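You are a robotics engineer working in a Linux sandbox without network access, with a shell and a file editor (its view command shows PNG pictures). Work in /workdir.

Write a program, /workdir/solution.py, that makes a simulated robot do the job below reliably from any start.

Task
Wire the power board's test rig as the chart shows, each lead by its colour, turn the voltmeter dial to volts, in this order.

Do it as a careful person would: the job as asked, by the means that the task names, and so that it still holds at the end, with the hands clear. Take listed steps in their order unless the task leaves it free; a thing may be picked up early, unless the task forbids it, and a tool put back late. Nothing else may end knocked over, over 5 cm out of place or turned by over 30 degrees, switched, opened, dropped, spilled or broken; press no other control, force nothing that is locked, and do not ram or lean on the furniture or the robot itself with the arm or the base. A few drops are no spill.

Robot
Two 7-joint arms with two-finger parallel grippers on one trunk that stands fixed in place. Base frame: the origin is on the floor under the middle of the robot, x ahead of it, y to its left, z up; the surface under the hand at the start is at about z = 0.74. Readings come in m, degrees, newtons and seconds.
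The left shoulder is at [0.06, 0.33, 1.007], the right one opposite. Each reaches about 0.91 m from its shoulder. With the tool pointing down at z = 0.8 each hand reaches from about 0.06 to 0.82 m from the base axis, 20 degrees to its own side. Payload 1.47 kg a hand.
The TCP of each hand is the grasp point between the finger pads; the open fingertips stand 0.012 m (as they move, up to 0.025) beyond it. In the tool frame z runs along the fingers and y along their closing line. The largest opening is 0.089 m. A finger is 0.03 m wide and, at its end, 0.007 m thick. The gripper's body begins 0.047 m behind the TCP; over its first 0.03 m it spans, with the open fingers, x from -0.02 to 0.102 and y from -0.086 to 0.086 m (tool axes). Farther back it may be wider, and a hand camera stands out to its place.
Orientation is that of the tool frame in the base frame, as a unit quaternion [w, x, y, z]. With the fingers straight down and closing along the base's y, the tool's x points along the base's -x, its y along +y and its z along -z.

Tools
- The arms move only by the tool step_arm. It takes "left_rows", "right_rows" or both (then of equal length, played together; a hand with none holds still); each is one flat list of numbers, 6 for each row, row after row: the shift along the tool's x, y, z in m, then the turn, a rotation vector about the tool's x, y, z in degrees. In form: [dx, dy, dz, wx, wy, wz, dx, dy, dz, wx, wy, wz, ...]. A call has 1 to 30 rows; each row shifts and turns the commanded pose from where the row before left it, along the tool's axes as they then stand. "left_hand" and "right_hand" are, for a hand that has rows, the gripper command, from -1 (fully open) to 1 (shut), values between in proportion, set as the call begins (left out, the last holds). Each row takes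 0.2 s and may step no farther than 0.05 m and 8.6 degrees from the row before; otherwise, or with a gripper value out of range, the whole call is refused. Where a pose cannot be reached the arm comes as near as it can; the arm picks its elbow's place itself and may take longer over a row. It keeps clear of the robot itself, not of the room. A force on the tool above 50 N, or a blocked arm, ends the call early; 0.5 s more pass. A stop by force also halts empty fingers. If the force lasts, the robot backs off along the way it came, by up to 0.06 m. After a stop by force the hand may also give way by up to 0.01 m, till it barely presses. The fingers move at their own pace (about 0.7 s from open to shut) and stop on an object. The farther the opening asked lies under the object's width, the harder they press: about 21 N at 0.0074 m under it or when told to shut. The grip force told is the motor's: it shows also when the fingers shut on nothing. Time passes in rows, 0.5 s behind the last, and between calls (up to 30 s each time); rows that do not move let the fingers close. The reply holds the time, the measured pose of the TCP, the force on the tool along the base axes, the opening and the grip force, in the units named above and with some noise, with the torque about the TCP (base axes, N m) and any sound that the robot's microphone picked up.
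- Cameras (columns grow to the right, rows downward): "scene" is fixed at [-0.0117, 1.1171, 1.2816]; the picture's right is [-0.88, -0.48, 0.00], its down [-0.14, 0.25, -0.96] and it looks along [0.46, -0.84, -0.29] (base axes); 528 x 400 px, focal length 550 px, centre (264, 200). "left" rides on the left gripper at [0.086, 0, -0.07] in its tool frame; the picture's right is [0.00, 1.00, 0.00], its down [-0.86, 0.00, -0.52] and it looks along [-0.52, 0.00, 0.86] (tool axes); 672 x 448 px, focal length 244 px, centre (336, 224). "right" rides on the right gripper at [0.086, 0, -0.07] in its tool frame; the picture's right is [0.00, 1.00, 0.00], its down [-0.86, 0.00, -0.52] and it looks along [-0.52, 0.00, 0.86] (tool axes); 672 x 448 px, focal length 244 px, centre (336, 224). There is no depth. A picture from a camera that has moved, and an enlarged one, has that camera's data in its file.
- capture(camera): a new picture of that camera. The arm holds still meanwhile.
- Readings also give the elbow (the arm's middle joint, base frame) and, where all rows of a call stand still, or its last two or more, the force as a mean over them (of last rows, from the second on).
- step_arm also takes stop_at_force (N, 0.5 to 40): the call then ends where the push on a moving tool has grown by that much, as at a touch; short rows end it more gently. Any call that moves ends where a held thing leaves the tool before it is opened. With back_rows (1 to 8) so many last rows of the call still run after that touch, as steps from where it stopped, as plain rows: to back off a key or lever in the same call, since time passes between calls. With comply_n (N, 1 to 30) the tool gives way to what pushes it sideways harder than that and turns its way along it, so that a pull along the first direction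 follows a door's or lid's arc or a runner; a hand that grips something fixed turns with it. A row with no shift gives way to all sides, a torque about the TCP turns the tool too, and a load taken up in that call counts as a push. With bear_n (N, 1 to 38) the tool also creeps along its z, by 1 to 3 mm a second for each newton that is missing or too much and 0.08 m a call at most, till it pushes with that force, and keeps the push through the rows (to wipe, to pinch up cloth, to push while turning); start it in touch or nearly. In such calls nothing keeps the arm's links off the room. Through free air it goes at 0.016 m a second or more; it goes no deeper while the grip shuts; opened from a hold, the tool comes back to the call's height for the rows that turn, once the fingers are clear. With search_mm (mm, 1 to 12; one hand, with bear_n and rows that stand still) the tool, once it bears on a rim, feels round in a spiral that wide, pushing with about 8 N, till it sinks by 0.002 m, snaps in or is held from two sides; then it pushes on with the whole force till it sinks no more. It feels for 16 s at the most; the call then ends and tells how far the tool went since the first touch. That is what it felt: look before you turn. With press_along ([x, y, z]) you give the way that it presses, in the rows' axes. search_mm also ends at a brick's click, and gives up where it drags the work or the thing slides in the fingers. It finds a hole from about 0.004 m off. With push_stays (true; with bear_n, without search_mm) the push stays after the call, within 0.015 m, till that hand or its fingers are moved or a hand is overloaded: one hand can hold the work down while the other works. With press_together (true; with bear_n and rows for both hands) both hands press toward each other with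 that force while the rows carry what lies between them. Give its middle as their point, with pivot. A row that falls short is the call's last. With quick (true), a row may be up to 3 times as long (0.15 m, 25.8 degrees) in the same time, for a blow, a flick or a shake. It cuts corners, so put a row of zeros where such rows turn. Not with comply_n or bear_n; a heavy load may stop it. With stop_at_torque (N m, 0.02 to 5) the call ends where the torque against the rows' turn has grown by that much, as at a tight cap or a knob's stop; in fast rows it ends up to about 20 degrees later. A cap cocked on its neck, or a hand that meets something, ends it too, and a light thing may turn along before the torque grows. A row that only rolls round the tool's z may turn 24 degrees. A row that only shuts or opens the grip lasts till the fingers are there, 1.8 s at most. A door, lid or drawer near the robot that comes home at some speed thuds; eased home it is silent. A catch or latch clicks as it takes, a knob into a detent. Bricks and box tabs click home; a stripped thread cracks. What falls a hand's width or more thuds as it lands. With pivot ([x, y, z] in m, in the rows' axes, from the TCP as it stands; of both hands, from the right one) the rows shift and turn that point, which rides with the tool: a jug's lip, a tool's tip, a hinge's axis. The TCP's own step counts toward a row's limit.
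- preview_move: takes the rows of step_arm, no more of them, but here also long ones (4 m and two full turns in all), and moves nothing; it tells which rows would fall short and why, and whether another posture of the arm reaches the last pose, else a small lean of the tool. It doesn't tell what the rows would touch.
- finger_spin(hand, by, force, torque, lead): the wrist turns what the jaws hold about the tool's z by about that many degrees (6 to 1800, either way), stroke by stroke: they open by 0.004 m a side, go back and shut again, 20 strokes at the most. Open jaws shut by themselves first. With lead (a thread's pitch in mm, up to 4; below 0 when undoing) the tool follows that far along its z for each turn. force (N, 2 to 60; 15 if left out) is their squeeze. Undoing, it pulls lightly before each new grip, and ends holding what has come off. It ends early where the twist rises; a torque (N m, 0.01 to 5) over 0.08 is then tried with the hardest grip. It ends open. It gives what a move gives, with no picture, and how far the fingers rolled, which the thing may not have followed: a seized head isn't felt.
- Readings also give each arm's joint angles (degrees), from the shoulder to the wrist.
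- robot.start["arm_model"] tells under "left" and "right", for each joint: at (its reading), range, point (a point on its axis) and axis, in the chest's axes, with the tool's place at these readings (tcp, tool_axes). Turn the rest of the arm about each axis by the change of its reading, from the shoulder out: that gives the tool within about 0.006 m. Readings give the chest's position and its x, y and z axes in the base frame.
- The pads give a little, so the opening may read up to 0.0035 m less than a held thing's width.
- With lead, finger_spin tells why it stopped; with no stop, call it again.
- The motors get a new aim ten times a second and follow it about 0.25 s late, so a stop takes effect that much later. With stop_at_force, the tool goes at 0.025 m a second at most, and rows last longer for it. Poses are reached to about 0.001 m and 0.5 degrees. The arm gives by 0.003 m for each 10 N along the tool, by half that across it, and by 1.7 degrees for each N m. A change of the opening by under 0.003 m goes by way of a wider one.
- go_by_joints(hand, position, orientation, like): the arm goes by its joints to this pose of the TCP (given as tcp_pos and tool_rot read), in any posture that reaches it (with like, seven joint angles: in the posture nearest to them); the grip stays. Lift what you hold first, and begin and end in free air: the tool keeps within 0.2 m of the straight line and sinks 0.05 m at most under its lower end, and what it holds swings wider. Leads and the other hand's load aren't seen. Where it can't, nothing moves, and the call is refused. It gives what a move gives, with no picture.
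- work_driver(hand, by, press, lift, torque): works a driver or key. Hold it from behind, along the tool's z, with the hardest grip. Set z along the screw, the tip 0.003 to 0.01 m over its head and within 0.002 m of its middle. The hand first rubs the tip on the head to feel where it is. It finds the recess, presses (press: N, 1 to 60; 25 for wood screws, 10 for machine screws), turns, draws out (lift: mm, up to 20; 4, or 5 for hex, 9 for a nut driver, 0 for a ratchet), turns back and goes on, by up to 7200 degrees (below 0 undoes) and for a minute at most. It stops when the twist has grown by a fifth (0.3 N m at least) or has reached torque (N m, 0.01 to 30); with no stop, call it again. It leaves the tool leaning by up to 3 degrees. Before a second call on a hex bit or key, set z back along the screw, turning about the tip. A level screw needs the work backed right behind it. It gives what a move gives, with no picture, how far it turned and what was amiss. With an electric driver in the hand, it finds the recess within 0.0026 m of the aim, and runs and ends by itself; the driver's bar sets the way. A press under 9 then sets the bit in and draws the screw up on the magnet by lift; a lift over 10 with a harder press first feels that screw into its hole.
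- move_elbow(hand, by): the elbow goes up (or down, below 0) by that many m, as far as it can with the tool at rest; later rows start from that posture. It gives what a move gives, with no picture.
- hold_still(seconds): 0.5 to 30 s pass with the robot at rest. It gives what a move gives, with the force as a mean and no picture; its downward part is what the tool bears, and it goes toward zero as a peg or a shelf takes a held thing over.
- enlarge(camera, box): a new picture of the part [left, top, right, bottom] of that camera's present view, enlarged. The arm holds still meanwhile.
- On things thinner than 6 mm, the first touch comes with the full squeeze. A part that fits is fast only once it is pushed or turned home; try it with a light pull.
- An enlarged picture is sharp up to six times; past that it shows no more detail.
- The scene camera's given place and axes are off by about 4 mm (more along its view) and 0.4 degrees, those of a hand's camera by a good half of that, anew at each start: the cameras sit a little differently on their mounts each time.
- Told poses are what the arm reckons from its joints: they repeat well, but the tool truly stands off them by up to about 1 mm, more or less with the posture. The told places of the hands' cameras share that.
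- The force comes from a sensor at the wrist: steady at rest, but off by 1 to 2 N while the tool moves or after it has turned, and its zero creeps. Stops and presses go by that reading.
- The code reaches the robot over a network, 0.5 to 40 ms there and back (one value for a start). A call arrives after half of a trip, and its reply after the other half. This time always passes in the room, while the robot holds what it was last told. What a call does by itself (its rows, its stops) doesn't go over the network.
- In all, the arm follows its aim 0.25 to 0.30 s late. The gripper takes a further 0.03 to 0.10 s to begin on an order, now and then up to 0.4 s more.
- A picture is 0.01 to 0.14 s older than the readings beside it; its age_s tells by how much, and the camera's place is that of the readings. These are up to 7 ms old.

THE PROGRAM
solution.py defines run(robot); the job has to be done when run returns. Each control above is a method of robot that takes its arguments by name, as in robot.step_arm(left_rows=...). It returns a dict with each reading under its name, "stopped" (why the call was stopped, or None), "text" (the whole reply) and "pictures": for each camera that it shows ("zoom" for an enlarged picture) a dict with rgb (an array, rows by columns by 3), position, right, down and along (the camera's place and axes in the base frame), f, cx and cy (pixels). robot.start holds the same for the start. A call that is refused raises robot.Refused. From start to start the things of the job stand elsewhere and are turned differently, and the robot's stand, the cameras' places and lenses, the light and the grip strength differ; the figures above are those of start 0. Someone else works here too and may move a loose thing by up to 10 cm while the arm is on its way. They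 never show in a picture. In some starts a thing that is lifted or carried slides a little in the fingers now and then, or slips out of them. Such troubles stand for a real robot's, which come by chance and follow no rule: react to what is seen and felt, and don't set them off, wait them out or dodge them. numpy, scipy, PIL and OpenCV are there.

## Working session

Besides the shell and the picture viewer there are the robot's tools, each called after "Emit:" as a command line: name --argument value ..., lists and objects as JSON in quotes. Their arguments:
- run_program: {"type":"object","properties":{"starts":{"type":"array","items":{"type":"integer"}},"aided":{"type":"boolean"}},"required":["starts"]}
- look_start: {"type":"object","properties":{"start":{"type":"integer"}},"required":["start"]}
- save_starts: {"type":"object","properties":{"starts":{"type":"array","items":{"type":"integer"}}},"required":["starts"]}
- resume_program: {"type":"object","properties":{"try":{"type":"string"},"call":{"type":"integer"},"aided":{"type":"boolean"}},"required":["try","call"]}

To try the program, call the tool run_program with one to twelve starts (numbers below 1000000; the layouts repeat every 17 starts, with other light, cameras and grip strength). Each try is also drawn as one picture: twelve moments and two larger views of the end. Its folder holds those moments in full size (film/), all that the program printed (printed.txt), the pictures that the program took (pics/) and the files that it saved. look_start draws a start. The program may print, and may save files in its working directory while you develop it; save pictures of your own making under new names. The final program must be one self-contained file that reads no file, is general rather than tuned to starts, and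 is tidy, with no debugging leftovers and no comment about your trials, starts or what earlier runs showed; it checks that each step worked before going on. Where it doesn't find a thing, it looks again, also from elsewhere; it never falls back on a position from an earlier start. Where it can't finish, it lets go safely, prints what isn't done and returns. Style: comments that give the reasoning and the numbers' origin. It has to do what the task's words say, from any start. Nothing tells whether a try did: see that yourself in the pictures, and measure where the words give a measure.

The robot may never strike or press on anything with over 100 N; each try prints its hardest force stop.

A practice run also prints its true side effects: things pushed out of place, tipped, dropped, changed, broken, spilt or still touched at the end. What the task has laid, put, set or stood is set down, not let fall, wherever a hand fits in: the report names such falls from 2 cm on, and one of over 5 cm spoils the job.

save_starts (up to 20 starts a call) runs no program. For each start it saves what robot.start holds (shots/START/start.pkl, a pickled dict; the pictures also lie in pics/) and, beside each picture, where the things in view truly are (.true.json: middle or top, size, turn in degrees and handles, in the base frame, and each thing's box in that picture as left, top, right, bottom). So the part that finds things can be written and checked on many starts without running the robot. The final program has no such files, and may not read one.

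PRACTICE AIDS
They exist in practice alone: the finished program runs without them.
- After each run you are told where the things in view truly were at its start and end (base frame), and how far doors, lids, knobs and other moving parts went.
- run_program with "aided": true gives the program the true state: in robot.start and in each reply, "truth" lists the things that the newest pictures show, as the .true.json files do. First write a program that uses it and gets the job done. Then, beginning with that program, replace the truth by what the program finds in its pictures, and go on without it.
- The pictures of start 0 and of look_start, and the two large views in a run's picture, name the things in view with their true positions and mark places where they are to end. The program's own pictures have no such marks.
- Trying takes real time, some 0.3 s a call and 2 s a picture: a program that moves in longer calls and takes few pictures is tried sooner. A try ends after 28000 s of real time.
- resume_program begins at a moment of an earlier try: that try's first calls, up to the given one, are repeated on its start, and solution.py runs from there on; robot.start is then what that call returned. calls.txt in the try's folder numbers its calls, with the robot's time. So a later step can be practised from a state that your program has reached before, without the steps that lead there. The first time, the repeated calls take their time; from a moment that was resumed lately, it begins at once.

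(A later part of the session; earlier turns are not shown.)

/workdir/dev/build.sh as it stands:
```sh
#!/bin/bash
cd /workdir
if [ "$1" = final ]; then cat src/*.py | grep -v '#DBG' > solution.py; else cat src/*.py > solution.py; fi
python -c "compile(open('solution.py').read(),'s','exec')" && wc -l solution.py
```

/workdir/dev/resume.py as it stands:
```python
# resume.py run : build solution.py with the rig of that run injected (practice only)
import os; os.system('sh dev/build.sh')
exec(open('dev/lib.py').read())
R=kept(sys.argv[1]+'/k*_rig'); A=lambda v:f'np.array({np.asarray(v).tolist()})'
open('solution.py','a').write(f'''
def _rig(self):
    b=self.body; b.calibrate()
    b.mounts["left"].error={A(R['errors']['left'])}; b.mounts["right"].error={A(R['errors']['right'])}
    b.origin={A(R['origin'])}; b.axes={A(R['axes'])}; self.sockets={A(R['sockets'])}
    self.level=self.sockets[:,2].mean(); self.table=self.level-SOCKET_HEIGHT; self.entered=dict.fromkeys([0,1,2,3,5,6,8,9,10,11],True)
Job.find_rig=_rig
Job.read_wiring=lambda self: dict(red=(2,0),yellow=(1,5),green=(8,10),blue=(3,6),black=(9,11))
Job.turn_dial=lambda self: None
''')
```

```bash
cd /workdir && sed -n 1,270p src/80_job.py
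```

```text
# ---------------------------------------------------------------- the job

def apart(a, b):
    """Between stops (x, y, yaw) of a way; a degree counts as 1 mm."""
    return np.linalg.norm((a - b) * [1, 1, 0.001], axis=-1)


class Job:
    def __init__(self, robot):
        self.body = Body(robot)
        self.sockets = self.level = self.table = self.legend = None     # the rig, once it is found
        self.wiring, self.wired = {}, {}     # for each colour the sockets that the chart names, and those seen filled
        self.entered = {}                    # the sockets that a plug was pushed into, and whether it snapped
        self.failures = []                   # (colour, place, weight) of grips that came to nothing
        self.chance = np.random.default_rng(0)

    @staticmethod
    def pair(x, y, z, lean=0.0):
        """A pose for each hand, mirrored about y = 0."""
        return {hand: (np.array([x, SIDE[hand] * y, z]), tool_axes(0, lean)) for hand in HANDS}

    def find_rig(self):
        """Finds the sockets, makes their row the working frame and reads the words on the boxes."""
        body = self.body
        for x, y, z, lean in ((0.33, 0.16, 1.05, 30), (0.30, 0.26, 1.0, 35), (0.38, 0.14, 1.1, 20)):
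            for hand, pose in self.pair(x, y, z, lean).items():
                body.go_by_joints(hand, *pose)
            body.call("step_arm", left_rows=[0.0] * 12, right_rows=[0.0] * 12, left_hand=-1, right_hand=-1)
            shots = [(hand, body.glance(hand)) for hand in HANDS]
            body.calibrate()
            row = find_socket_row([view.remounted(body.mounts[hand].error) for hand, view in shots])
            if len(row) >= 8:
                break
        else:
            raise Trouble("the rig's sockets weren't found")
        body.origin, body.axes = row_frame(row)
        shots, sharp = [(hand, view.within(body.origin, body.axes)) for hand, view in shots], []
        level, half = np.median(row[:, 2]), np.ptp(row[:, 1]) / 2
        for number, y in enumerate((0.13, half - 0.055, 0.21, half)):
            body.move_both(self.pair(-0.12, y, level + 0.148, 30))
            for hand in HANDS:
                shots.append((hand, body.glance(hand)))
                face = corners([0], SIDE[hand] * y + np.array([-0.16, 0.16]), [level - 0.06, level + 0.065])
                sharp.append((hand, body.enlarge(hand, face)))
            if number and body.calibrate():
                sockets = measure_sockets(shots + sharp, body.mounts, level)
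                note("rig", len(row), len(sockets), np.round(row[:, 1], 3))  #DBG
                if len(sockets) >= (len(row) if number < 3 else 2 * len(COLOURS)):
                    break
        else:
            raise Trouble("the sockets couldn't be measured")
        origin, axes = row_frame(sockets)
        body.origin, body.axes = body.origin + body.axes @ origin, body.axes @ axes
        self.sockets = (sockets - origin) @ axes
        self.level = self.sockets[:, 2].mean()
        self.table = self.level - SOCKET_HEIGHT
        self.legend = Legend([view.remounted(body.mounts[hand].error).within(origin, axes) for hand, view in sharp],
                             self.sockets)
        keep("rig", origin=body.origin, axes=body.axes, sockets=self.sockets, errors={h: m.error for h, m in body.mounts.items()}, sharp=[view.remounted(body.mounts[hand].error).within(origin, axes) for hand, view in sharp])  #DBG

    def read_wiring(self):
        """{colour: its two sockets}, as the chart has it."""
        ends = {}
        chart = corners([CHART_X], [-0.32, 0.32], self.level + np.array([0.05, 0.42]))
        for x, y, rise in ((-0.15, 0.13, 0.39), (-0.2, 0.22, 0.42), (-0.11, 0.16, 0.33)):
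            self.body.move_both(self.pair(x, y, self.level + rise, 55))
            for hand in HANDS:
                view = self.body.look(hand, chart)
                keep("chart", view=view)  #DBG
                ends.update(read_chart(view, self.legend))
                if len(set(ends.values())) == 2 * len(COLOURS):
                    return {colour: (ends[colour, 0], ends[colour, 1]) for colour in COLOURS}
        raise Trouble("the chart couldn't be read")

    def survey(self, number=0):
        """Both hands look down on the table; a higher number looks from elsewhere."""
        y, x = ((0.21, -0.19), (0.3, -0.17), (0.14, -0.22))[number % 3]
        poses, views = self.pair(x, y, self.table + 0.39), []
        self.body.move_both(poses)
        for hand in HANDS:
            self.body.unwind(hand, *poses[hand])
        for hand in HANDS:
            half = corners([-0.39, 0.02], SIDE[hand] * np.array([-0.09, y + 0.28]), [self.table])
            views.append(self.body.look(hand, half))
        table = TableMap(views, self.table)
        self.wired = {colour: [s for s in sockets if s in self.entered and table.shows_plug(colour, self.sockets[s])]
                      for colour, sockets in self.wiring.items()}
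        bench = self.bench(table)
        keep("survey", views=views, table=self.table, leads=bench.leads, wired=self.wired, failures=self.failures)  #DBG
        note("SURVEY", self.wired, [(l.colour, l.found) for l in bench.leads if not all(l.found)], len(bench.leads))  #DBG
        return bench

    def bench(self, table):
        leads = [find_lead(table, colour, self.wired[colour], self.sockets) for colour in COLOURS]
        shoulders = {hand: self.body.shoulder(hand)[:2] for hand in HANDS}
        return Bench(table, [lead for lead in leads if lead], self.sockets, self.wiring, shoulders, self.failures)

    def go_alone(self, hand, position, axes, yaw=0.0):
        """One hand goes to its work while the other goes aside."""
        aside = self.body.from_base([0.33, -SIDE[hand] * 0.45, 1.1]), tool_axes()
        self.body.move_both({hand: (position, axes), other(hand): aside}, **{hand: yaw})

    def nearer_hand(self, point):
        return "left" if (self.body.origin + self.body.axes @ point)[1] > 0 else "right"

    def blame(self, grip, why, weight=0.6):
        """Remember a place where a grip came to nothing, so that the next plan tries something else."""
        note("  FAIL", why)  #DBG
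        self.failures.append((grip.lead.colour, grip.place, weight))

    def add_close_view(self, bench, grip):
        square = corners((-0.04, 0.04), (-0.055, 0.055), [0]) @ turn(Z, grip.yaw).T
        bench.table.add(self.body.look(grip.hand, square + [*grip.place, self.table]), grip.place)

    def look_closely(self, bench, grip):
        """The same grip as seen from right above it, where the hand then stays; or None."""
        hand, pose = grip.hand, hand_pose(grip.place, self.table + 0.11, grip.yaw, grip.lean)
        self.go_alone(hand, pose[0] + 0.07 * Z, pose[1], grip.yaw)
        if not self.body.settle(hand, *pose, opening=0.024):
            return self.blame(grip, "no way to the look")
        self.add_close_view(bench, grip)
        bench, grips = self.bench(bench.table), []
        keep("close", view=bench.table.views[-1], place=grip.place, leads=bench.leads)  #DBG
        for lead in bench.leads:
            for turned in (lead, lead.flipped()) if lead.colour == grip.lead.colour else ():
                nodes = PLUG_NODES if grip.thickness > 0.01 else CABLE_NODES
                nodes = [n for n in nodes if np.linalg.norm(at_nodes(turned.chain, n) - grip.place) < 0.018]
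                if grip.thickness < 0.01 or turned.found[0] and turned.homes[0] is None:
                    grips += bench.grips(turned, nodes, [(hand, grip.laps)], grip.lean)
        grips = [each for each in grips if abs(each.yaw - grip.yaw) < 45 and each.risk < SAFE + 0.2]
        return min(grips, key=lambda each: each.risk) if grips else self.blame(grip, "not there or not free")

    def look_aslant(self, bench, grip):
        """After the close look, one from beside it: the grip with its plug's pitch, or None if that is too steep.

        An arched cable may hold a plug's tail up. The sockets forgive 6 degrees; the hand can lean by 25 more
        before its camera comes down among the leads."""
        pose, aside = self.body.pose(grip.hand), heading(grip.yaw + 90)
        self.body.shift(grip.hand, np.r_[aside * np.copysign(0.08, -aside[0]), 0], still=1)     # away from the boxes
        self.add_close_view(bench, grip)
        self.body.move(grip.hand, *pose)
        pitch, height = measure_pitch(bench.table, grip.lead) or (0.0, 0.0)
        keep("aslant", views=bench.table.views[-2:], lead=grip.lead, table=self.table, place=grip.place); note("  PITCH", grip.lead.colour, round(pitch, 1), round(height * 1000, 1))  #DBG
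        if pitch > 25:
            return self.blame(grip, "stands on its pin")
        if pitch < 6:
            return grip
        back = 0.0002 * pitch       # its pin is so much nearer than it seemed from behind
        axis = height + ((grip.node - BODY) * LINK + back / 2) * np.tan(np.radians(pitch))
        return replace(grip, place=grip.place - back * heading(grip.yaw), pitch=pitch, axis=axis)

    def lower_to_table(self, hand, grip, place, yaw):
        """Down till the fingertips touch; returns the pinch's height then, or None if they are caught early."""
        # With a lean the fingertips' rear edge is the lower one.
        expected = self.table + 0.006 + FINGER_HALF_WIDTH * np.sin(np.radians(grip.lean))
        near, axes = hand_pose(place, expected + 0.006, yaw, grip.lean)
        if not self.body.settle(hand, near, axes, step=0.005, stop_at_force=4):
            return None
        self.body.shift(hand, -0.011 * Z, step=0.001, stop_at_force=2.5)
        position, axes = self.body.pose(hand)
        height = (position + PINCH * axes[:, 2])[2]
        note("  touch", round((height - expected) * 1000, 1))  #DBG
        return height if height < expected + 0.0028 else None       # a cable under a finger is 4 mm

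    def take(self, grip):
        """Grip the lead; returns the pinch's height as it lay, or None with the hand empty."""
        body, hand = self.body, grip.hand
        body.move(hand, *hand_pose(grip.place, self.table + 0.06, grip.yaw, grip.lean), opening=grip.opening, step=0.02)
        height = self.lower_to_table(hand, grip, grip.place, grip.yaw)
        if height is None:
            return self.blame(grip, "landed on something")
        body.shift(hand, 0.0005 * Z)
        body.set_fingers(hand, 0.0)
        if not self.holds(grip):
            body.set_fingers(hand, grip.opening)
            return self.blame(grip, "empty or too much", 0.3)
        return height

    def holds(self, grip):
        """The pads give, so a 4 mm cable reads 3 mm and a plug 12; a second cable adds 3 or more."""
        return -0.0022 < self.body.opening(grip.hand) - grip.thickness < 0.0015

    def carry(self, grip, way, height):
        """Lift and go this way, but no farther than the lead follows freely; returns whether it got there."""
        for _ in range(3):
            start = self.stand(grip.hand)
            route = [hand_pose(stop[:2], height, stop[2], grip.lean) for stop in (start, *way)]
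            # A hooked lead doubles the pull, and 10 N draw a plug. The sensor may be 2 N off in motion.
            if self.body.follow({grip.hand: route}, step=0.02, stop_at_force=3.5):
                return self.holds(grip)
            if not self.holds(grip) or apart(self.stand(grip.hand), start) < 0.01:
                break
            way = way[apart(way, self.stand(grip.hand)).argmin():]
        return False

    def pinch(self, hand):
        position, axes = self.body.pose(hand)
        return position + PINCH * axes[:, 2]

    def stand(self, hand):
        """The hand's (x, y, yaw), as ways give it."""
        return np.r_[self.pinch(hand)[:2], self.body.yaw(hand)]

    def retreat(self, grip, way, height, count):
        """Back by so many stops of the way that the hand has come."""
        way = np.vstack([[*grip.place, grip.yaw], way])
        back = way[:max(apart(way, self.stand(grip.hand)).argmin(), 1)][::-1]
        if self.body.opening(grip.hand) > 0.001:
            self.carry(grip, back[:count], height)

    def set_down(self, grip):
        if self.body.opening(grip.hand) > 0.001:
            stand = self.stand(grip.hand)
            self.lower_to_table(grip.hand, grip, stand[:2], stand[2])
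        self.body.set_fingers(grip.hand, grip.thickness + 0.009)

    def rise(self, hand):
        """Up, and back from the bulb, to where no loop of cable reaches.

        A cable that leans on a finger rides up with it and locks there once it is taut. So at a pull the
        hand gives way, toward the sockets if the sensor is in doubt; the steeper cable then slips off."""
        body, low = self.body, self.body.pose(hand)[0][2]
        if low > self.table + 0.27:
            return
        for x, z in ((-0.03, low + 0.016), (-0.045, low + 0.056), (-0.06, self.table + 0.3)):
            for _ in range(6):
                position = body.pose(hand)[0]
                if body.move(hand, [min(position[0], x), position[1], z], step=0.01, stop_at_force=3):
                    break
                note("  PULL", np.round(body.force(hand), 1))  #DBG
                position = body.pose(hand)[0] + 0.025 * unit(body.force(hand) * [1, 1, 0] + X)
                position[0] = min(position[0], farthest(body.yaw(hand), 0.0))
                body.move(hand, position, step=0.01, stop_at_force=5)
            if 0.016 < body.opening(hand) < 0.028:      # just over the leads, so that no plug sticks between them
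                body.set_fingers(hand, 0.032)

    def push_home(self, grip, socket, height):
        """From before the socket till the plug snaps in; returns whether it was left in there, snapped or not."""
        body, hand = self.body, grip.hand

        def pose(gap):
            return hand_pose(grip.before(self.sockets[socket], gap), height, 0.0, LEAN + grip.pitch)

        if not body.settle(hand, *pose(0.007), step=0.005, stop_at_force=6) or not self.holds(grip):
            return False
        body.heard = ""
        # The 15 mm pin slides in with up to 6 N, so more is the rim; its last 5 mm take 10 N.
        if body.move(hand, *pose(-0.008), step=0.002, stop_at_force=9):
            body.move(hand, *pose(-0.026), step=0.001, stop_at_force=18)
        for width in (5, 8):
            if "snap" not in body.heard and self.holds(grip):
                body.move(hand, still=1, bear_n=14, search_mm=width, press_along=(body.pose(hand)[1].T @ X).tolist())
        note("  depth", np.round((pose(-0.015)[0] - body.pose(hand)[0]) * 1000, 1), "snap" in body.heard)  #DBG
        if np.linalg.norm(body.force(hand)) > 6:       # the arm is bent by 0.4 mm or more a newton, and would spring
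            body.shift(hand, 0.0004 * body.force(hand))
        self.entered[socket], short = "snap" in body.heard, pose(-PIN)[0] - body.pose(hand)[0]
        # Within 5 mm of its place, two thirds of the pin are in and bear the plug. Else it has tipped in the
        # fingers, and going back onto the socket's line rights it.
        if self.entered[socket] or max(short[0], *np.abs(short[1:])) < 0.005:
            body.set_fingers(hand, 0.02)
            return True
        body.follow({hand: [pose(short[0] - PIN), pose(0.02)]}, step=0.003, stop_at_force=25)
        return False

    def plug_in(self, bench, grip, socket):
        grip = self.look_closely(bench, grip)
        grip = grip and self.look_aslant(bench, grip)
        if grip is None:
```

```bash
cd /workdir && sed -n 270,520p src/80_job.py
```

```text
        if grip is None:
            return False
        way = grip.way_to_socket(self.sockets[socket])
        ends = [(grip.place, 0.006, grip.yaw), (way[4, :2], CARRY_LIFT, way[4, 2]),
                (grip.before(self.sockets[socket], -0.02), SOCKET_HEIGHT, 0.0)]
        if not self.body.in_reach(grip.hand, [hand_pose(p, self.table + z, yaw, LEAN) for p, z, yaw in ends]):
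            return self.blame(grip, "out of reach")
        height = self.take(grip)
        if height is None:
            return False
        if grip.pinned:     # a cable over the pin would be lifted and carried along
            self.carry(grip, grip.way_to(grip.place - 0.035 * heading(grip.yaw), grip.yaw, 1), height + 0.003)
        level = self.level - (self.table + grip.axis - height) * np.cos(np.radians(grip.pitch))
        if self.carry(grip, way, height + CARRY_LIFT) and self.push_home(grip, socket, level):
            return True
        self.blame(grip, "not plugged in", 0.3)
        self.retreat(grip, way, height + CARRY_LIFT, len(way))      # to where it lay, which was free
        self.set_down(grip)
        return False

    def at_socket(self, socket, back, up):
        """The hand's pose for gripping the plug in this socket, or so far off it."""
        place = [PIN - PLUG_NODES[0] * LINK - back, self.sockets[socket, 1]]
        return hand_pose(place, self.level + up, 0.0, LEAN)

    def take_wired(self, hand, socket, back=0.001):
        """Grip the plug that is in this socket; returns whether the hand holds it."""
        body, above = self.body, self.at_socket(socket, 0.031, 0.06)
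        if body.pose(hand)[0][2] > self.table + 0.2:
            self.rise(other(hand))
            self.go_alone(hand, above[0] + 0.1 * Z, above[1])
        body.move(hand, *above, opening=0.022, step=0.02, stop_at_force=5)
        body.move(hand, *self.at_socket(socket, back + 0.007, 0.014), step=0.01, stop_at_force=5)
        if not body.settle(hand, *self.at_socket(socket, back, 0.001), step=0.004, stop_at_force=5):
            return False
        body.set_fingers(hand, 0.0)
        if body.opening(hand) < 0.009:
            del self.entered[socket]    # what showed there lies on the table
            body.set_fingers(hand, 0.02)
        return socket in self.entered

    def reseat(self, socket):
        """Take out a plug that didn't snap, sweep the socket clear with it and try again; returns whether it snapped.

        A cable that hangs as high as the sockets is pushed along by a plug and ends between it and the box."""
        body, hand = self.body, self.nearer_hand(self.sockets[socket])
        # The plug is taken by its rear, as it stands out by a cable's thickness.
        grip = Grip(None, PLUG_NODES[1], hand, 0, self.sockets[socket, :2] - [0.03, 0], 0.0, LEAN, SNUG)
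        if not self.take_wired(hand, socket, 0.009):
            return False
        body.move(hand, *self.at_socket(socket, 0.025, 0.001), step=0.002, stop_at_force=25)
        # Out from under the cable, over it, and down along the box, which presses it below the socket.
        for gap, up in ((0.07, -0.012), (0.07, 0.04), (0.003, 0.04), (0.003, -0.025)):
            if self.holds(grip):
                pose = hand_pose(grip.before(self.sockets[socket], gap), self.level + up, 0.0, LEAN)
                body.move(hand, *pose, step=0.01, stop_at_force=4)
        if self.holds(grip) and self.push_home(grip, socket, self.level + 0.001):
            return self.entered[socket]
        body.move(hand, *self.at_socket(socket, 0.1, 0.011), step=0.01, stop_at_force=4)
        self.set_down(grip)
        return False

    def press_home(self, socket):
        """Grip a wired plug again and push it to its stop; returns whether it is there.

        Only friction holds the plugs, so moving one lead may have eased another's plug out a little."""
        body, hand, travel = self.body, self.nearer_hand(self.sockets[socket]), np.inf
        for _ in range(3):
            if self.take_wired(hand, socket):
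                body.shift(hand, 0.016 * X, step=0.001, stop_at_force=16)
                travel = (body.pose(hand)[0] - self.at_socket(socket, 0.001, 0.001)[0])[0]
                body.set_fingers(hand, 0.02)
            note("  pressed", socket, round(travel * 1000, 1))  #DBG
            body.move(hand, *self.at_socket(socket, 0.031, 0.06), step=0.01, stop_at_force=8)
            if travel < 0.004 or socket not in self.entered:    # on a longer way the fingers may meet the box first
                break
        return travel < 0.004

    def lay_elsewhere(self, grip, way, height):
        arrived = self.carry(grip, way, height)
        if not arrived:
            self.retreat(grip, way, height, 1)      # a taut cable would spring from the fingers
        self.set_down(grip)
        return arrived or self.blame(grip, "shift cut short", 0.2)

    def unplug(self, socket, grip, way):
        """Draw a plug from its socket, and its lead after it along this way."""
        if not self.take_wired(grip.hand, socket):
            return False
        self.body.move(grip.hand, *self.at_socket(socket, 0.025, 0.001), step=0.002, stop_at_force=25)
        if self.body.opening(grip.hand) < 0.009:
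            self.body.set_fingers(grip.hand, 0.02)
            return False
        del self.entered[socket]
        return self.lay_elsewhere(grip, np.vstack([[*grip.place, grip.yaw], way]), self.level + 0.011)

    def shift_lead(self, bench, planned, way):
        grip = self.look_closely(bench, planned)
        if grip is None:
            return False
        way = grip.way_to(way[-1, :2] + grip.place - planned.place, way[-1, 2] + grip.yaw - planned.yaw, 5)
        stops = np.r_[grip.place, grip.yaw], way[2], way[-1]
        if not self.body.in_reach(grip.hand, [hand_pose(stop[:2], self.table + 0.006, stop[2], 0.0) for stop in stops]):
            return self.blame(grip, "out of reach", 0.3)
        height = self.take(grip)
        return height is not None and self.lay_elsewhere(grip, way, height + SHIFT_LIFT)

    def next_step(self, bench, stalled):
        """Wire the best plug that is free or well worth freeing; returns whether the step worked.

        Linked leads are parted before more cables cover them. Freeing a plug takes up to three steps; where
        twice as many have passed (stalled counts them), its lead is taken out to be begun again."""
        choices, shifts = bench.next_plugs(), []
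        if stalled % 7 < 3:
            if draws := bench.unlinkings(self.chance):
                _, g, w = min(draws, key=cost_of); note("DRAW", g.lead.colour, g.node, g.hand, np.round(g.place * 1000), round(g.yaw), np.round(w[-1] * [1000, 1000, 1]), round(_, 2))  #DBG
                keep("shift", lead=g.lead, node=g.node, place=g.place, yaw=g.yaw, way=w, foreseen=g.foreseen)  #DBG
                return self.shift_lead(bench, *min(draws, key=cost_of)[1:])
            choices.sort(key=lambda choice: len(bench.holders(choice[0].lead)))
        elif stalled % 7 == 6:
            lead = choices[0][0].lead
            if draws := bench.unpluggings(lead, self.chance):
                _, g, w = min(draws, key=cost_of); note("UNPLUG", g.lead.colour, g.node, g.hand, np.round(g.place * 1000), round(g.yaw), np.round(w[-1] * [1000, 1000, 1]), round(_, 2))  #DBG
                keep("shift", lead=g.lead, node=g.node, place=g.place, yaw=g.yaw, way=w, foreseen=g.foreseen)  #DBG
                return self.unplug(lead.homes[1], *min(draws, key=cost_of)[1:])
        for grip, socket in choices:
            note("WIRE", grip.lead.colour, socket, grip.hand, np.round(grip.place, 3), round(grip.yaw), round(grip.risk, 2))  #DBG
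            if grip.risk < SAFE:
                keep("wire", lead=grip.lead, socket=socket)  #DBG
                return self.plug_in(bench, grip, socket)
            shifts = sorted(shifts + bench.shifts(grip.lead, socket, self.chance), key=cost_of)
            if shifts and shifts[0][0] < -0.2:
                break
        if not shifts:
            return self.blame(choices[0][0], "nothing frees it")
        _, g, w = shifts[0]; note("SHIFT", g.lead.colour, g.node, g.hand, np.round(g.place * 1000), round(g.yaw), np.round(w[-1] * [1000, 1000, 1]), round(_, 2))  #DBG
        keep("shift", lead=g.lead, node=g.node, place=g.place, yaw=g.yaw, way=w, foreseen=g.foreseen)  #DBG
        return self.shift_lead(bench, *shifts[0][1:])

    def wire(self):
        """Plug after plug, each chosen from a new look at the table, till the look shows all of them in."""
        self.wiring, idle, stalled, unpressed = self.read_wiring(), 0, 0, None
        for _ in range(60):     # ten plugs, each with several tries and helping moves
            before, bench = self.wired, self.survey(idle)
            stalled = stalled + 1 if self.wired == before else 0
            filled = sorted(itertools.chain(*self.wired.values()))
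            unsnapped = [socket for socket in filled if not self.entered[socket]]
            if unsnapped and idle < (3 if self.unwired() else 8):
                unpressed, worked = None, self.reseat(unsnapped[idle % len(unsnapped)])
            elif self.unwired():
                unpressed = None
                worked = any(None in lead.homes for lead in bench.leads) and self.next_step(bench, stalled)
            elif unsnapped:
                raise Trouble("a plug doesn't snap in")
            elif unpressed is None or unpressed and idle < 3:
                unpressed = [socket for socket in unpressed or filled if not self.press_home(socket)]
                worked = not unpressed
            else:       # what the fingers couldn't get at again has at least snapped
                return
            for hand in HANDS:
                self.rise(hand)
            idle = 0 if worked else idle + 1
            fade = 0.5 if worked else 0.9      # a step that worked has changed how things lie
            self.failures = [(colour, place, weight * fade) for colour, place, weight in self.failures]
        raise Trouble("not wired: " + self.unwired())

    def look_at_dial(self, hand, guess):
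        for aside, back in ((0.05, 0.01), (0.08, 0.04)):
            views = []
            for side in (1, -1):
                self.body.move(hand, guess + [-back, side * aside, 0.135], tool_axes(), still=1)
                views.append(self.body.look(hand, guess + corners([-0.05, 0.05], [-0.09, 0.09], [-0.01])))
            keep("dial", views=views, guess=guess)  #DBG
            dial = measure_dial(views, guess)
            if dial is not None:
                return dial
        raise Trouble("the dial wasn't made out")

    def turn_dial(self):
        """Turn the dial by its bar till the pointer stands at VOLTS, as a look afterwards shows."""
        body, meter = self.body, self.legend.title_likeness(Word.typeset("METER")).argmax()
        guess = self.sockets[self.legend.box == meter].mean(0) + [0.04, 0, 0.078]
        hand = self.nearer_hand(guess)
        self.go_alone(hand, guess + [-0.05, 0, 0.2], tool_axes())
        for tries_left in range(4, -1, -1):
            centre, pointer, volts = self.look_at_dial(hand, guess)
            note("DIAL", np.round(centre, 4), round(pointer, 1), round(volts, 1))  #DBG
            if abs(wrap(volts - pointer)) < 7:
                return
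            if not tries_left:
                raise Trouble("the dial doesn't stay at VOLTS")
            # The bar is the same from both ends: take it from the one that leaves the wrist room.
            yaw = wrap(2 * pointer) / 2
            yaws = np.linspace(yaw, yaw + wrap(volts - pointer), 7)
            # Tipped back by 10 degrees, about the rig's y, the hand clears the display behind the dial.
            turns = [turn(Y, -10) @ tool_axes(each) for each in yaws]
            route = [(centre - 0.003 * Z - 0.017 * axes[:, 2], axes) for axes in turns]
            (position, axes), back = route[0], -0.03 * route[0][1][:, 2]
            body.move(hand, position + 3 * back, axes, opening=0.026)
            over = body.settle(hand, position + back, axes, step=0.02)
            if over and body.move(hand, position, step=0.005, stop_at_force=5):
                body.set_fingers(hand, 0.007)       # 5 mm under the bar's width: a light grip
                if body.opening(hand) > 0.009:
                    body.follow({hand: route[1:]}, still=1, stop_at_force=15)
                body.set_fingers(hand, 0.018)
            body.shift(hand, 3 * back, step=0.01, stop_at_force=10)

    def check_wiring(self):
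        """The last look; it also leaves both hands well clear of the rig."""
        for number in range(3):
            self.survey(number)
            if not self.unwired():
                return
        raise Trouble("not in any more: " + self.unwired())

    def unwired(self):
        return ", ".join(colour for colour in COLOURS if len(self.wired[colour]) < 2)

    def let_go(self):
        """A hand that is still down sets down what it may hold, opens and rises."""
        for hand in HANDS:
            if self.table is not None and self.body.pose(hand)[0][2] < self.table + 0.2:
                if 0.001 < self.body.opening(hand) < 0.014:
                    self.body.shift(hand, (self.table - self.pinch(hand)[2]) * Z, step=0.002, stop_at_force=3)
                self.body.set_fingers(hand, 0.02)
                self.rise(hand)


def run(robot):
    if robot.start["time"] > 5: r = dict(robot.step_arm(left_rows=[0] * 30, right_rows=[0] * 30, left_hand=-1, right_hand=-1)); r["pictures"] = {h: robot.capture(camera=h)["pictures"][h] for h in HANDS}; robot.start = r  #DBG
    job = Job(robot)
    steps = [("finding the rig", job.find_rig), ("wiring the leads", job.wire),
             ("turning the dial to volts", job.turn_dial), ("checking the wiring", job.check_wiring)]
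    for number, (_, step) in enumerate(steps):
        try:
            step()
        except Exception as trouble:     # whatever it is, the hands have to let go
            import traceback; traceback.print_exc()  #DBG
            with contextlib.suppress(robot.Refused):
                job.let_go()
            print(f"Not done: {', '.join(name for name, _ in steps[number:])} ({trouble}).")
            return
    print("All five leads are wired as the chart shows, and the dial is at VOLTS.")
```

```bash
cd /workdir && export OMP_NUM_THREADS=1 && python dev/resume.py 027_start55 && head -30 src/10_geometry.py && cat src/05_debug.py && sed -n 245,262p runs/027_start55/calls.txt
```

```text
1902 solution.py
import contextlib
import itertools
from dataclasses import dataclass, replace

import cv2
import numpy as np
from scipy import ndimage, optimize, stats
from scipy.spatial import cKDTree
from scipy.spatial.transform import Rotation

HANDS = ("left", "right")
SIDE = {"left": 1, "right": -1}
X, Y, Z = np.eye(3)


class Trouble(Exception):
    """A step that the job depends on can't be done."""


# ---------------------------------------------------------------- geometry

def turn(axis, degrees):
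    return Rotation.from_rotvec(np.radians(degrees) * axis).as_matrix()


def tool_axes(yaw=0.0, lean=0.0):
    """Fingers down with the camera behind them, tips leaning ahead by lean, all turned by yaw."""
    return turn(Z, yaw) @ turn(Y, -lean) @ np.diag([-1.0, 1.0, -1.0])


import pickle as _pk, re as _re  #DBG
_LOG, _N = [], [0, 0]  #DBG
def note(*a):  #DBG
    if not _LOG: _LOG.append(open("log.txt", "w"))  #DBG
    print(*a, file=_LOG[0], flush=True)  #DBG
def _plain(v):  #DBG
    if isinstance(v, View): return {"VIEW": (v.rgb, v.position, v.axes, v.lens)}  #DBG
    if isinstance(v, Lead): return {"LEAD": (v.colour, v.chain, v.homes, v.found, v.shows)}  #DBG
    if isinstance(v, dict): return {k: _plain(x) for k, x in v.items()}  #DBG
    if isinstance(v, (list, tuple)): return type(v)(_plain(x) for x in v)  #DBG
    return v  #DBG
def keep(name, **things):  #DBG
    _N[0] += 1; note("keep", f"k{_N[0]:03d}_{name}")  #DBG
    _pk.dump(_plain(things), open(f"k{_N[0]:03d}_{name}.pkl", "wb"))  #DBG
def trace(body, control, arguments, reply):  #DBG
    extra = [l for l in reply["text"].split("\n") if not l.startswith(("time", "left_", "right_", "chest", "stops so", "left joints", "right joints"))]  #DBG
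    extra = _re.sub(r"the force on the tool |\(the readings are from after the stop\)|\((left|right) hand\)", "", " ".join(extra))[:170]  #DBG
    for h in HANDS:  #DBG
        if h + "_rows" in arguments or arguments.get("hand") == h:  #DBG
            p, R = body.pose(h)  #DBG
            note(f"  {reply['time']:.1f} {h[0]} {np.round((p - [0, 0, 0.74]) * 1000, 1)} yaw {yaw_of(-R[:, 0]):.0f} F{reply[h + '_contact_force']} o{reply[h + '_opening'] * 1000:.1f} j{np.round(reply[h + '_joint angles']).astype(int)[[0, 1, 2, 4, 6]]}", extra)  #DBG
245 582.2 s step_arm
246 584.9 s step_arm
247 585.9 s step_arm
248 587.1 s step_arm
249 589.3 s step_arm
250 598.7 s step_arm
251 600.8 s step_arm
252 600.9 s enlarge
253 600.9 s enlarge
254 605.6 s step_arm
255 607.0 s step_arm
256 608.2 s step_arm
257 609.4 s step_arm
258 609.4 s enlarge
259 611.2 s preview_move
260 612.4 s step_arm
261 615.4 s step_arm
262 617.9 s step_arm
```

Emit:
resume_program --try "027_start55" --call 251

```text
start 55: the program ran to its end; ended at 964 s after 167 calls; force stops 0; side effects: none; picture: runs/029_start55/film.png
truly, at the start (base frame, m): red test lead middle [0.337, 0.085, 0.743]; red test plug middle [0.457, 0.139, 0.746], turned 102.0 degrees; red test plug middle [0.467, 0.083, 0.746], turned 99.0 degrees; yellow test lead middle [0.315, 0.359, 0.743]; yellow test plug middle [0.445, 0.346, 0.746], turned 72.0 degrees; yellow test plug middle [0.428, 0.292, 0.746], turned 72.0 degrees; blue test lead middle [0.336, -0.231, 0.743]; blue test plug middle [0.429, -0.139, 0.746], turned 122.0 degrees; blue test plug middle [0.459, -0.187, 0.746], turned 120.0 degrees; green test lead middle [0.34, 0.005, 0.743]; green test plug middle [0.471, -0.002, 0.746],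 turned 78.0 degrees; green test plug middle [0.455, -0.056, 0.746], turned 76.0 degrees; black test lead middle [0.368, -0.241, 0.745]; black test plug middle [0.488, -0.294, 0.746], turned 54.0 degrees; black test plug middle [0.454, -0.339, 0.746], turned 53.0 degrees; voltmeter dial middle [0.585, -0.285, 0.848], turned to 0.0 degrees (shut 0.0, open 120.0)
truly, at the end (base frame, m): red test lead middle [0.448, 0.254, 0.763]; red test plug middle [0.533, 0.376, 0.782], turned 90.0 degrees; red test plug middle [0.533, 0.241, 0.782], turned 90.0 degrees; yellow test lead middle [0.426, 0.2, 0.759]; yellow test plug middle [0.533, 0.324, 0.782], turned 90.0 degrees; yellow test plug middle [0.533, 0.067, 0.782], turned 90.0 degrees; blue test lead middle [0.461, 0.052, 0.769]; blue test plug middle [0.533, 0.021, 0.782], turned 90.0 degrees; blue test plug middle [0.533, 0.195, 0.782], turned 90.0 degrees; green test lead middle [0.424, -0.139, 0.762]; green test plug middle [0.533, -0.208, 0.782], turned 90.0 degrees; green test plug middle [0.533, -0.071, 0.782], turned -91.0 degrees; black test lead middle [0.475, -0.125, 0.762]; black test plug middle [0.533, -0.26, 0.782], turned 90.0 degrees; black test plug middle [0.533, -0.117, 0.782], turned 90.0 degrees; voltmeter dial middle [0.585, -0.285, 0.848], turned to 0.0 degrees (shut 0.0, open 120.0)
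truly, parts that move: voltmeter dial turns from 0 (shut) to 120 (open) degrees: 0 at the start, 0 to 0 on the way, 0 at the end
All five leads are wired as the chart shows, and the dial is at VOLTS.
```

```bash
cd /workdir && grep -n "PITCH\|fit\|depth\|FAIL\|WIRE\|SHIFT\|DRAW\|UNPLUG\|touch \|pressed" runs/029_start55/log.txt | cut -c1-160
```

```text
6:WIRE green 10 left [-0.211  0.016] 62 0.04
14:  fit 26 0.47
16:  PITCH green 19.0 10.9
21:  touch -0.7
28:  depth [2.3 0.3 0.3] True
39:WIRE black 9 right [-0.204 -0.148] -107 0.9
41:SHIFT black 9 left [-185.  -98.] 62 [-234. -110.   46.] -0.32
50:  touch -0.6
56:  touch -1.1
66:WIRE black 9 right [-0.259 -0.127] -137 0.06
74:  fit 32 0.87
76:  PITCH black -1.2 1.3
80:  touch -0.4
90:  depth [ 1.2 -0.7  1.3] True
109:  pressed 0 0.5
117:  pressed 1 0.6
125:  pressed 2 0.5
133:  pressed 3 0.2
141:  pressed 5 -0.2
149:  pressed 6 0.5
163:  pressed 8 -0.0
172:  pressed 9 0.3
182:  pressed 10 -0.4
190:  pressed 11 -0.3
```

```bash
cd /workdir && export OMP_NUM_THREADS=1 && python dev/resume.py 021_start70 && grep -n "741\.\|740\." runs/021_start70/calls.txt; grep -n "dict(red" solution.py; python - <<'E'
import re
t=open('runs/021_start70/log.txt').read()
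print([l for l in t.split('\n') if l.startswith('SURVEY')][-1])
E
```

```text
1902 solution.py
295:295 741.0 s step_arm
296:296 741.0 s enlarge
297:297 741.0 s enlarge
611:611 1740.5 s step_arm
612:612 1740.5 s enlarge
613:613 1740.5 s enlarge
971:971 2740.5 s step_arm
972:972 2741.7 s step_arm
1910:Job.read_wiring=lambda self: dict(red=(2,0),yellow=(1,5),green=(8,10),blue=(3,6),black=(9,11))
SURVEY {'red': [2, 0], 'yellow': [1, 5], 'green': [], 'blue': [3, 6], 'black': [9, 11]} [] 5
```

Emit:
resume_program --try "021_start70" --call 295

```text
start 70: the program ran to its end; ended at 1103 s after 170 calls; force stops 0; side effects: none; picture: runs/030_start70/film.png
truly, at the start (base frame, m): red test lead middle [0.33, 0.173, 0.743]; red test plug middle [0.463, 0.183, 0.746], turned 83.0 degrees; red test plug middle [0.448, 0.131, 0.746], turned 85.0 degrees; yellow test lead middle [0.295, 0.355, 0.743]; yellow test plug middle [0.424, 0.333, 0.746], turned 68.0 degrees; yellow test plug middle [0.403, 0.281, 0.746], turned 68.0 degrees; blue test lead middle [0.399, -0.089, 0.743]; blue test plug middle [0.522, -0.135, 0.746], turned 57.0 degrees; blue test plug middle [0.492, -0.182, 0.746], turned 57.0 degrees; green test lead middle [0.385, 0.077, 0.744]; green test plug middle [0.505, 0.026, 0.746], turned 54.0 degrees; green test plug middle [0.473, -0.02, 0.746], turned 54.0 degrees; black test lead middle [0.277, -0.212, 0.743]; black test plug middle [0.39, -0.149, 0.746], turned 107.0 degrees; black test plug middle [0.407, -0.202, 0.746], turned 107.0 degrees; voltmeter dial middle [0.585, -0.285, 0.848], turned to 0.0 degrees (shut 0.0, open 120.0)
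truly, at the end (base frame, m): red test lead middle [0.439, 0.268, 0.764]; red test plug middle [0.533, 0.241, 0.782], turned 90.0 degrees; red test plug middle [0.533, 0.376, 0.782], turned 90.0 degrees; yellow test lead middle [0.426, 0.193, 0.761]; yellow test plug middle [0.533, 0.324, 0.782], turned 90.0 degrees; yellow test plug middle [0.533, 0.067, 0.782], turned 90.0 degrees; blue test lead middle [0.415, 0.117, 0.758]; blue test plug middle [0.533, 0.195, 0.782], turned 90.0 degrees; blue test plug middle [0.533, 0.021, 0.782], turned 90.0 degrees; green test lead middle [0.497, -0.104, 0.77]; green test plug middle [0.533, -0.071, 0.782], turned -90.0 degrees; green test plug middle [0.533, -0.208, 0.782], turned 90.0 degrees; black test lead middle [0.411, -0.19, 0.76]; black test plug middle [0.533, -0.117, 0.781], turned 90.0 degrees; black test plug middle [0.533, -0.26, 0.782], turned 90.0 degrees; voltmeter dial middle [0.585, -0.285, 0.848], turned to 0.0 degrees (shut 0.0, open 120.0)
truly, parts that move: voltmeter dial turns from 0 (shut) to 120 (open) degrees: 0 at the start, 0 to 0 on the way, 0 at the end
All five leads are wired as the chart shows, and the dial is at VOLTS.
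```

```bash
cd /workdir && grep -n "PITCH\|fit\|depth\|FAIL\|WIRE\|SHIFT\|DRAW\|UNPLUG\|touch \|pressed" runs/030_start70/log.txt | cut -c1-160
```

```text
6:WIRE green 8 right [-0.167 -0.236] -108 0.05
14:  fit 28 0.37
16:  PITCH green 15.4 12.9
20:  touch -0.2
28:  depth [ 1.3  1.2 -2.7] True
39:WIRE black 9 left [-0.193 -0.161] 82 0.05
49:  PITCH black 0.0 0.0
55:  touch 0.0
62:  depth [0.5 0.4 1. ] True
80:  pressed 0 0.2
89:  pressed 1 0.2
98:  pressed 2 1.0
106:  pressed 3 0.1
114:  pressed 5 0.9
122:  pressed 6 0.6
137:  pressed 8 0.5
142:  pressed 9 inf
147:  pressed 9 inf
152:  pressed 9 inf
160:  pressed 10 0.7
168:  pressed 11 0.3
189:  pressed 9 -0.5
```

```bash
cd /workdir && export OMP_NUM_THREADS=1 && sh dev/build.sh
```

```text
1902 solution.py
```

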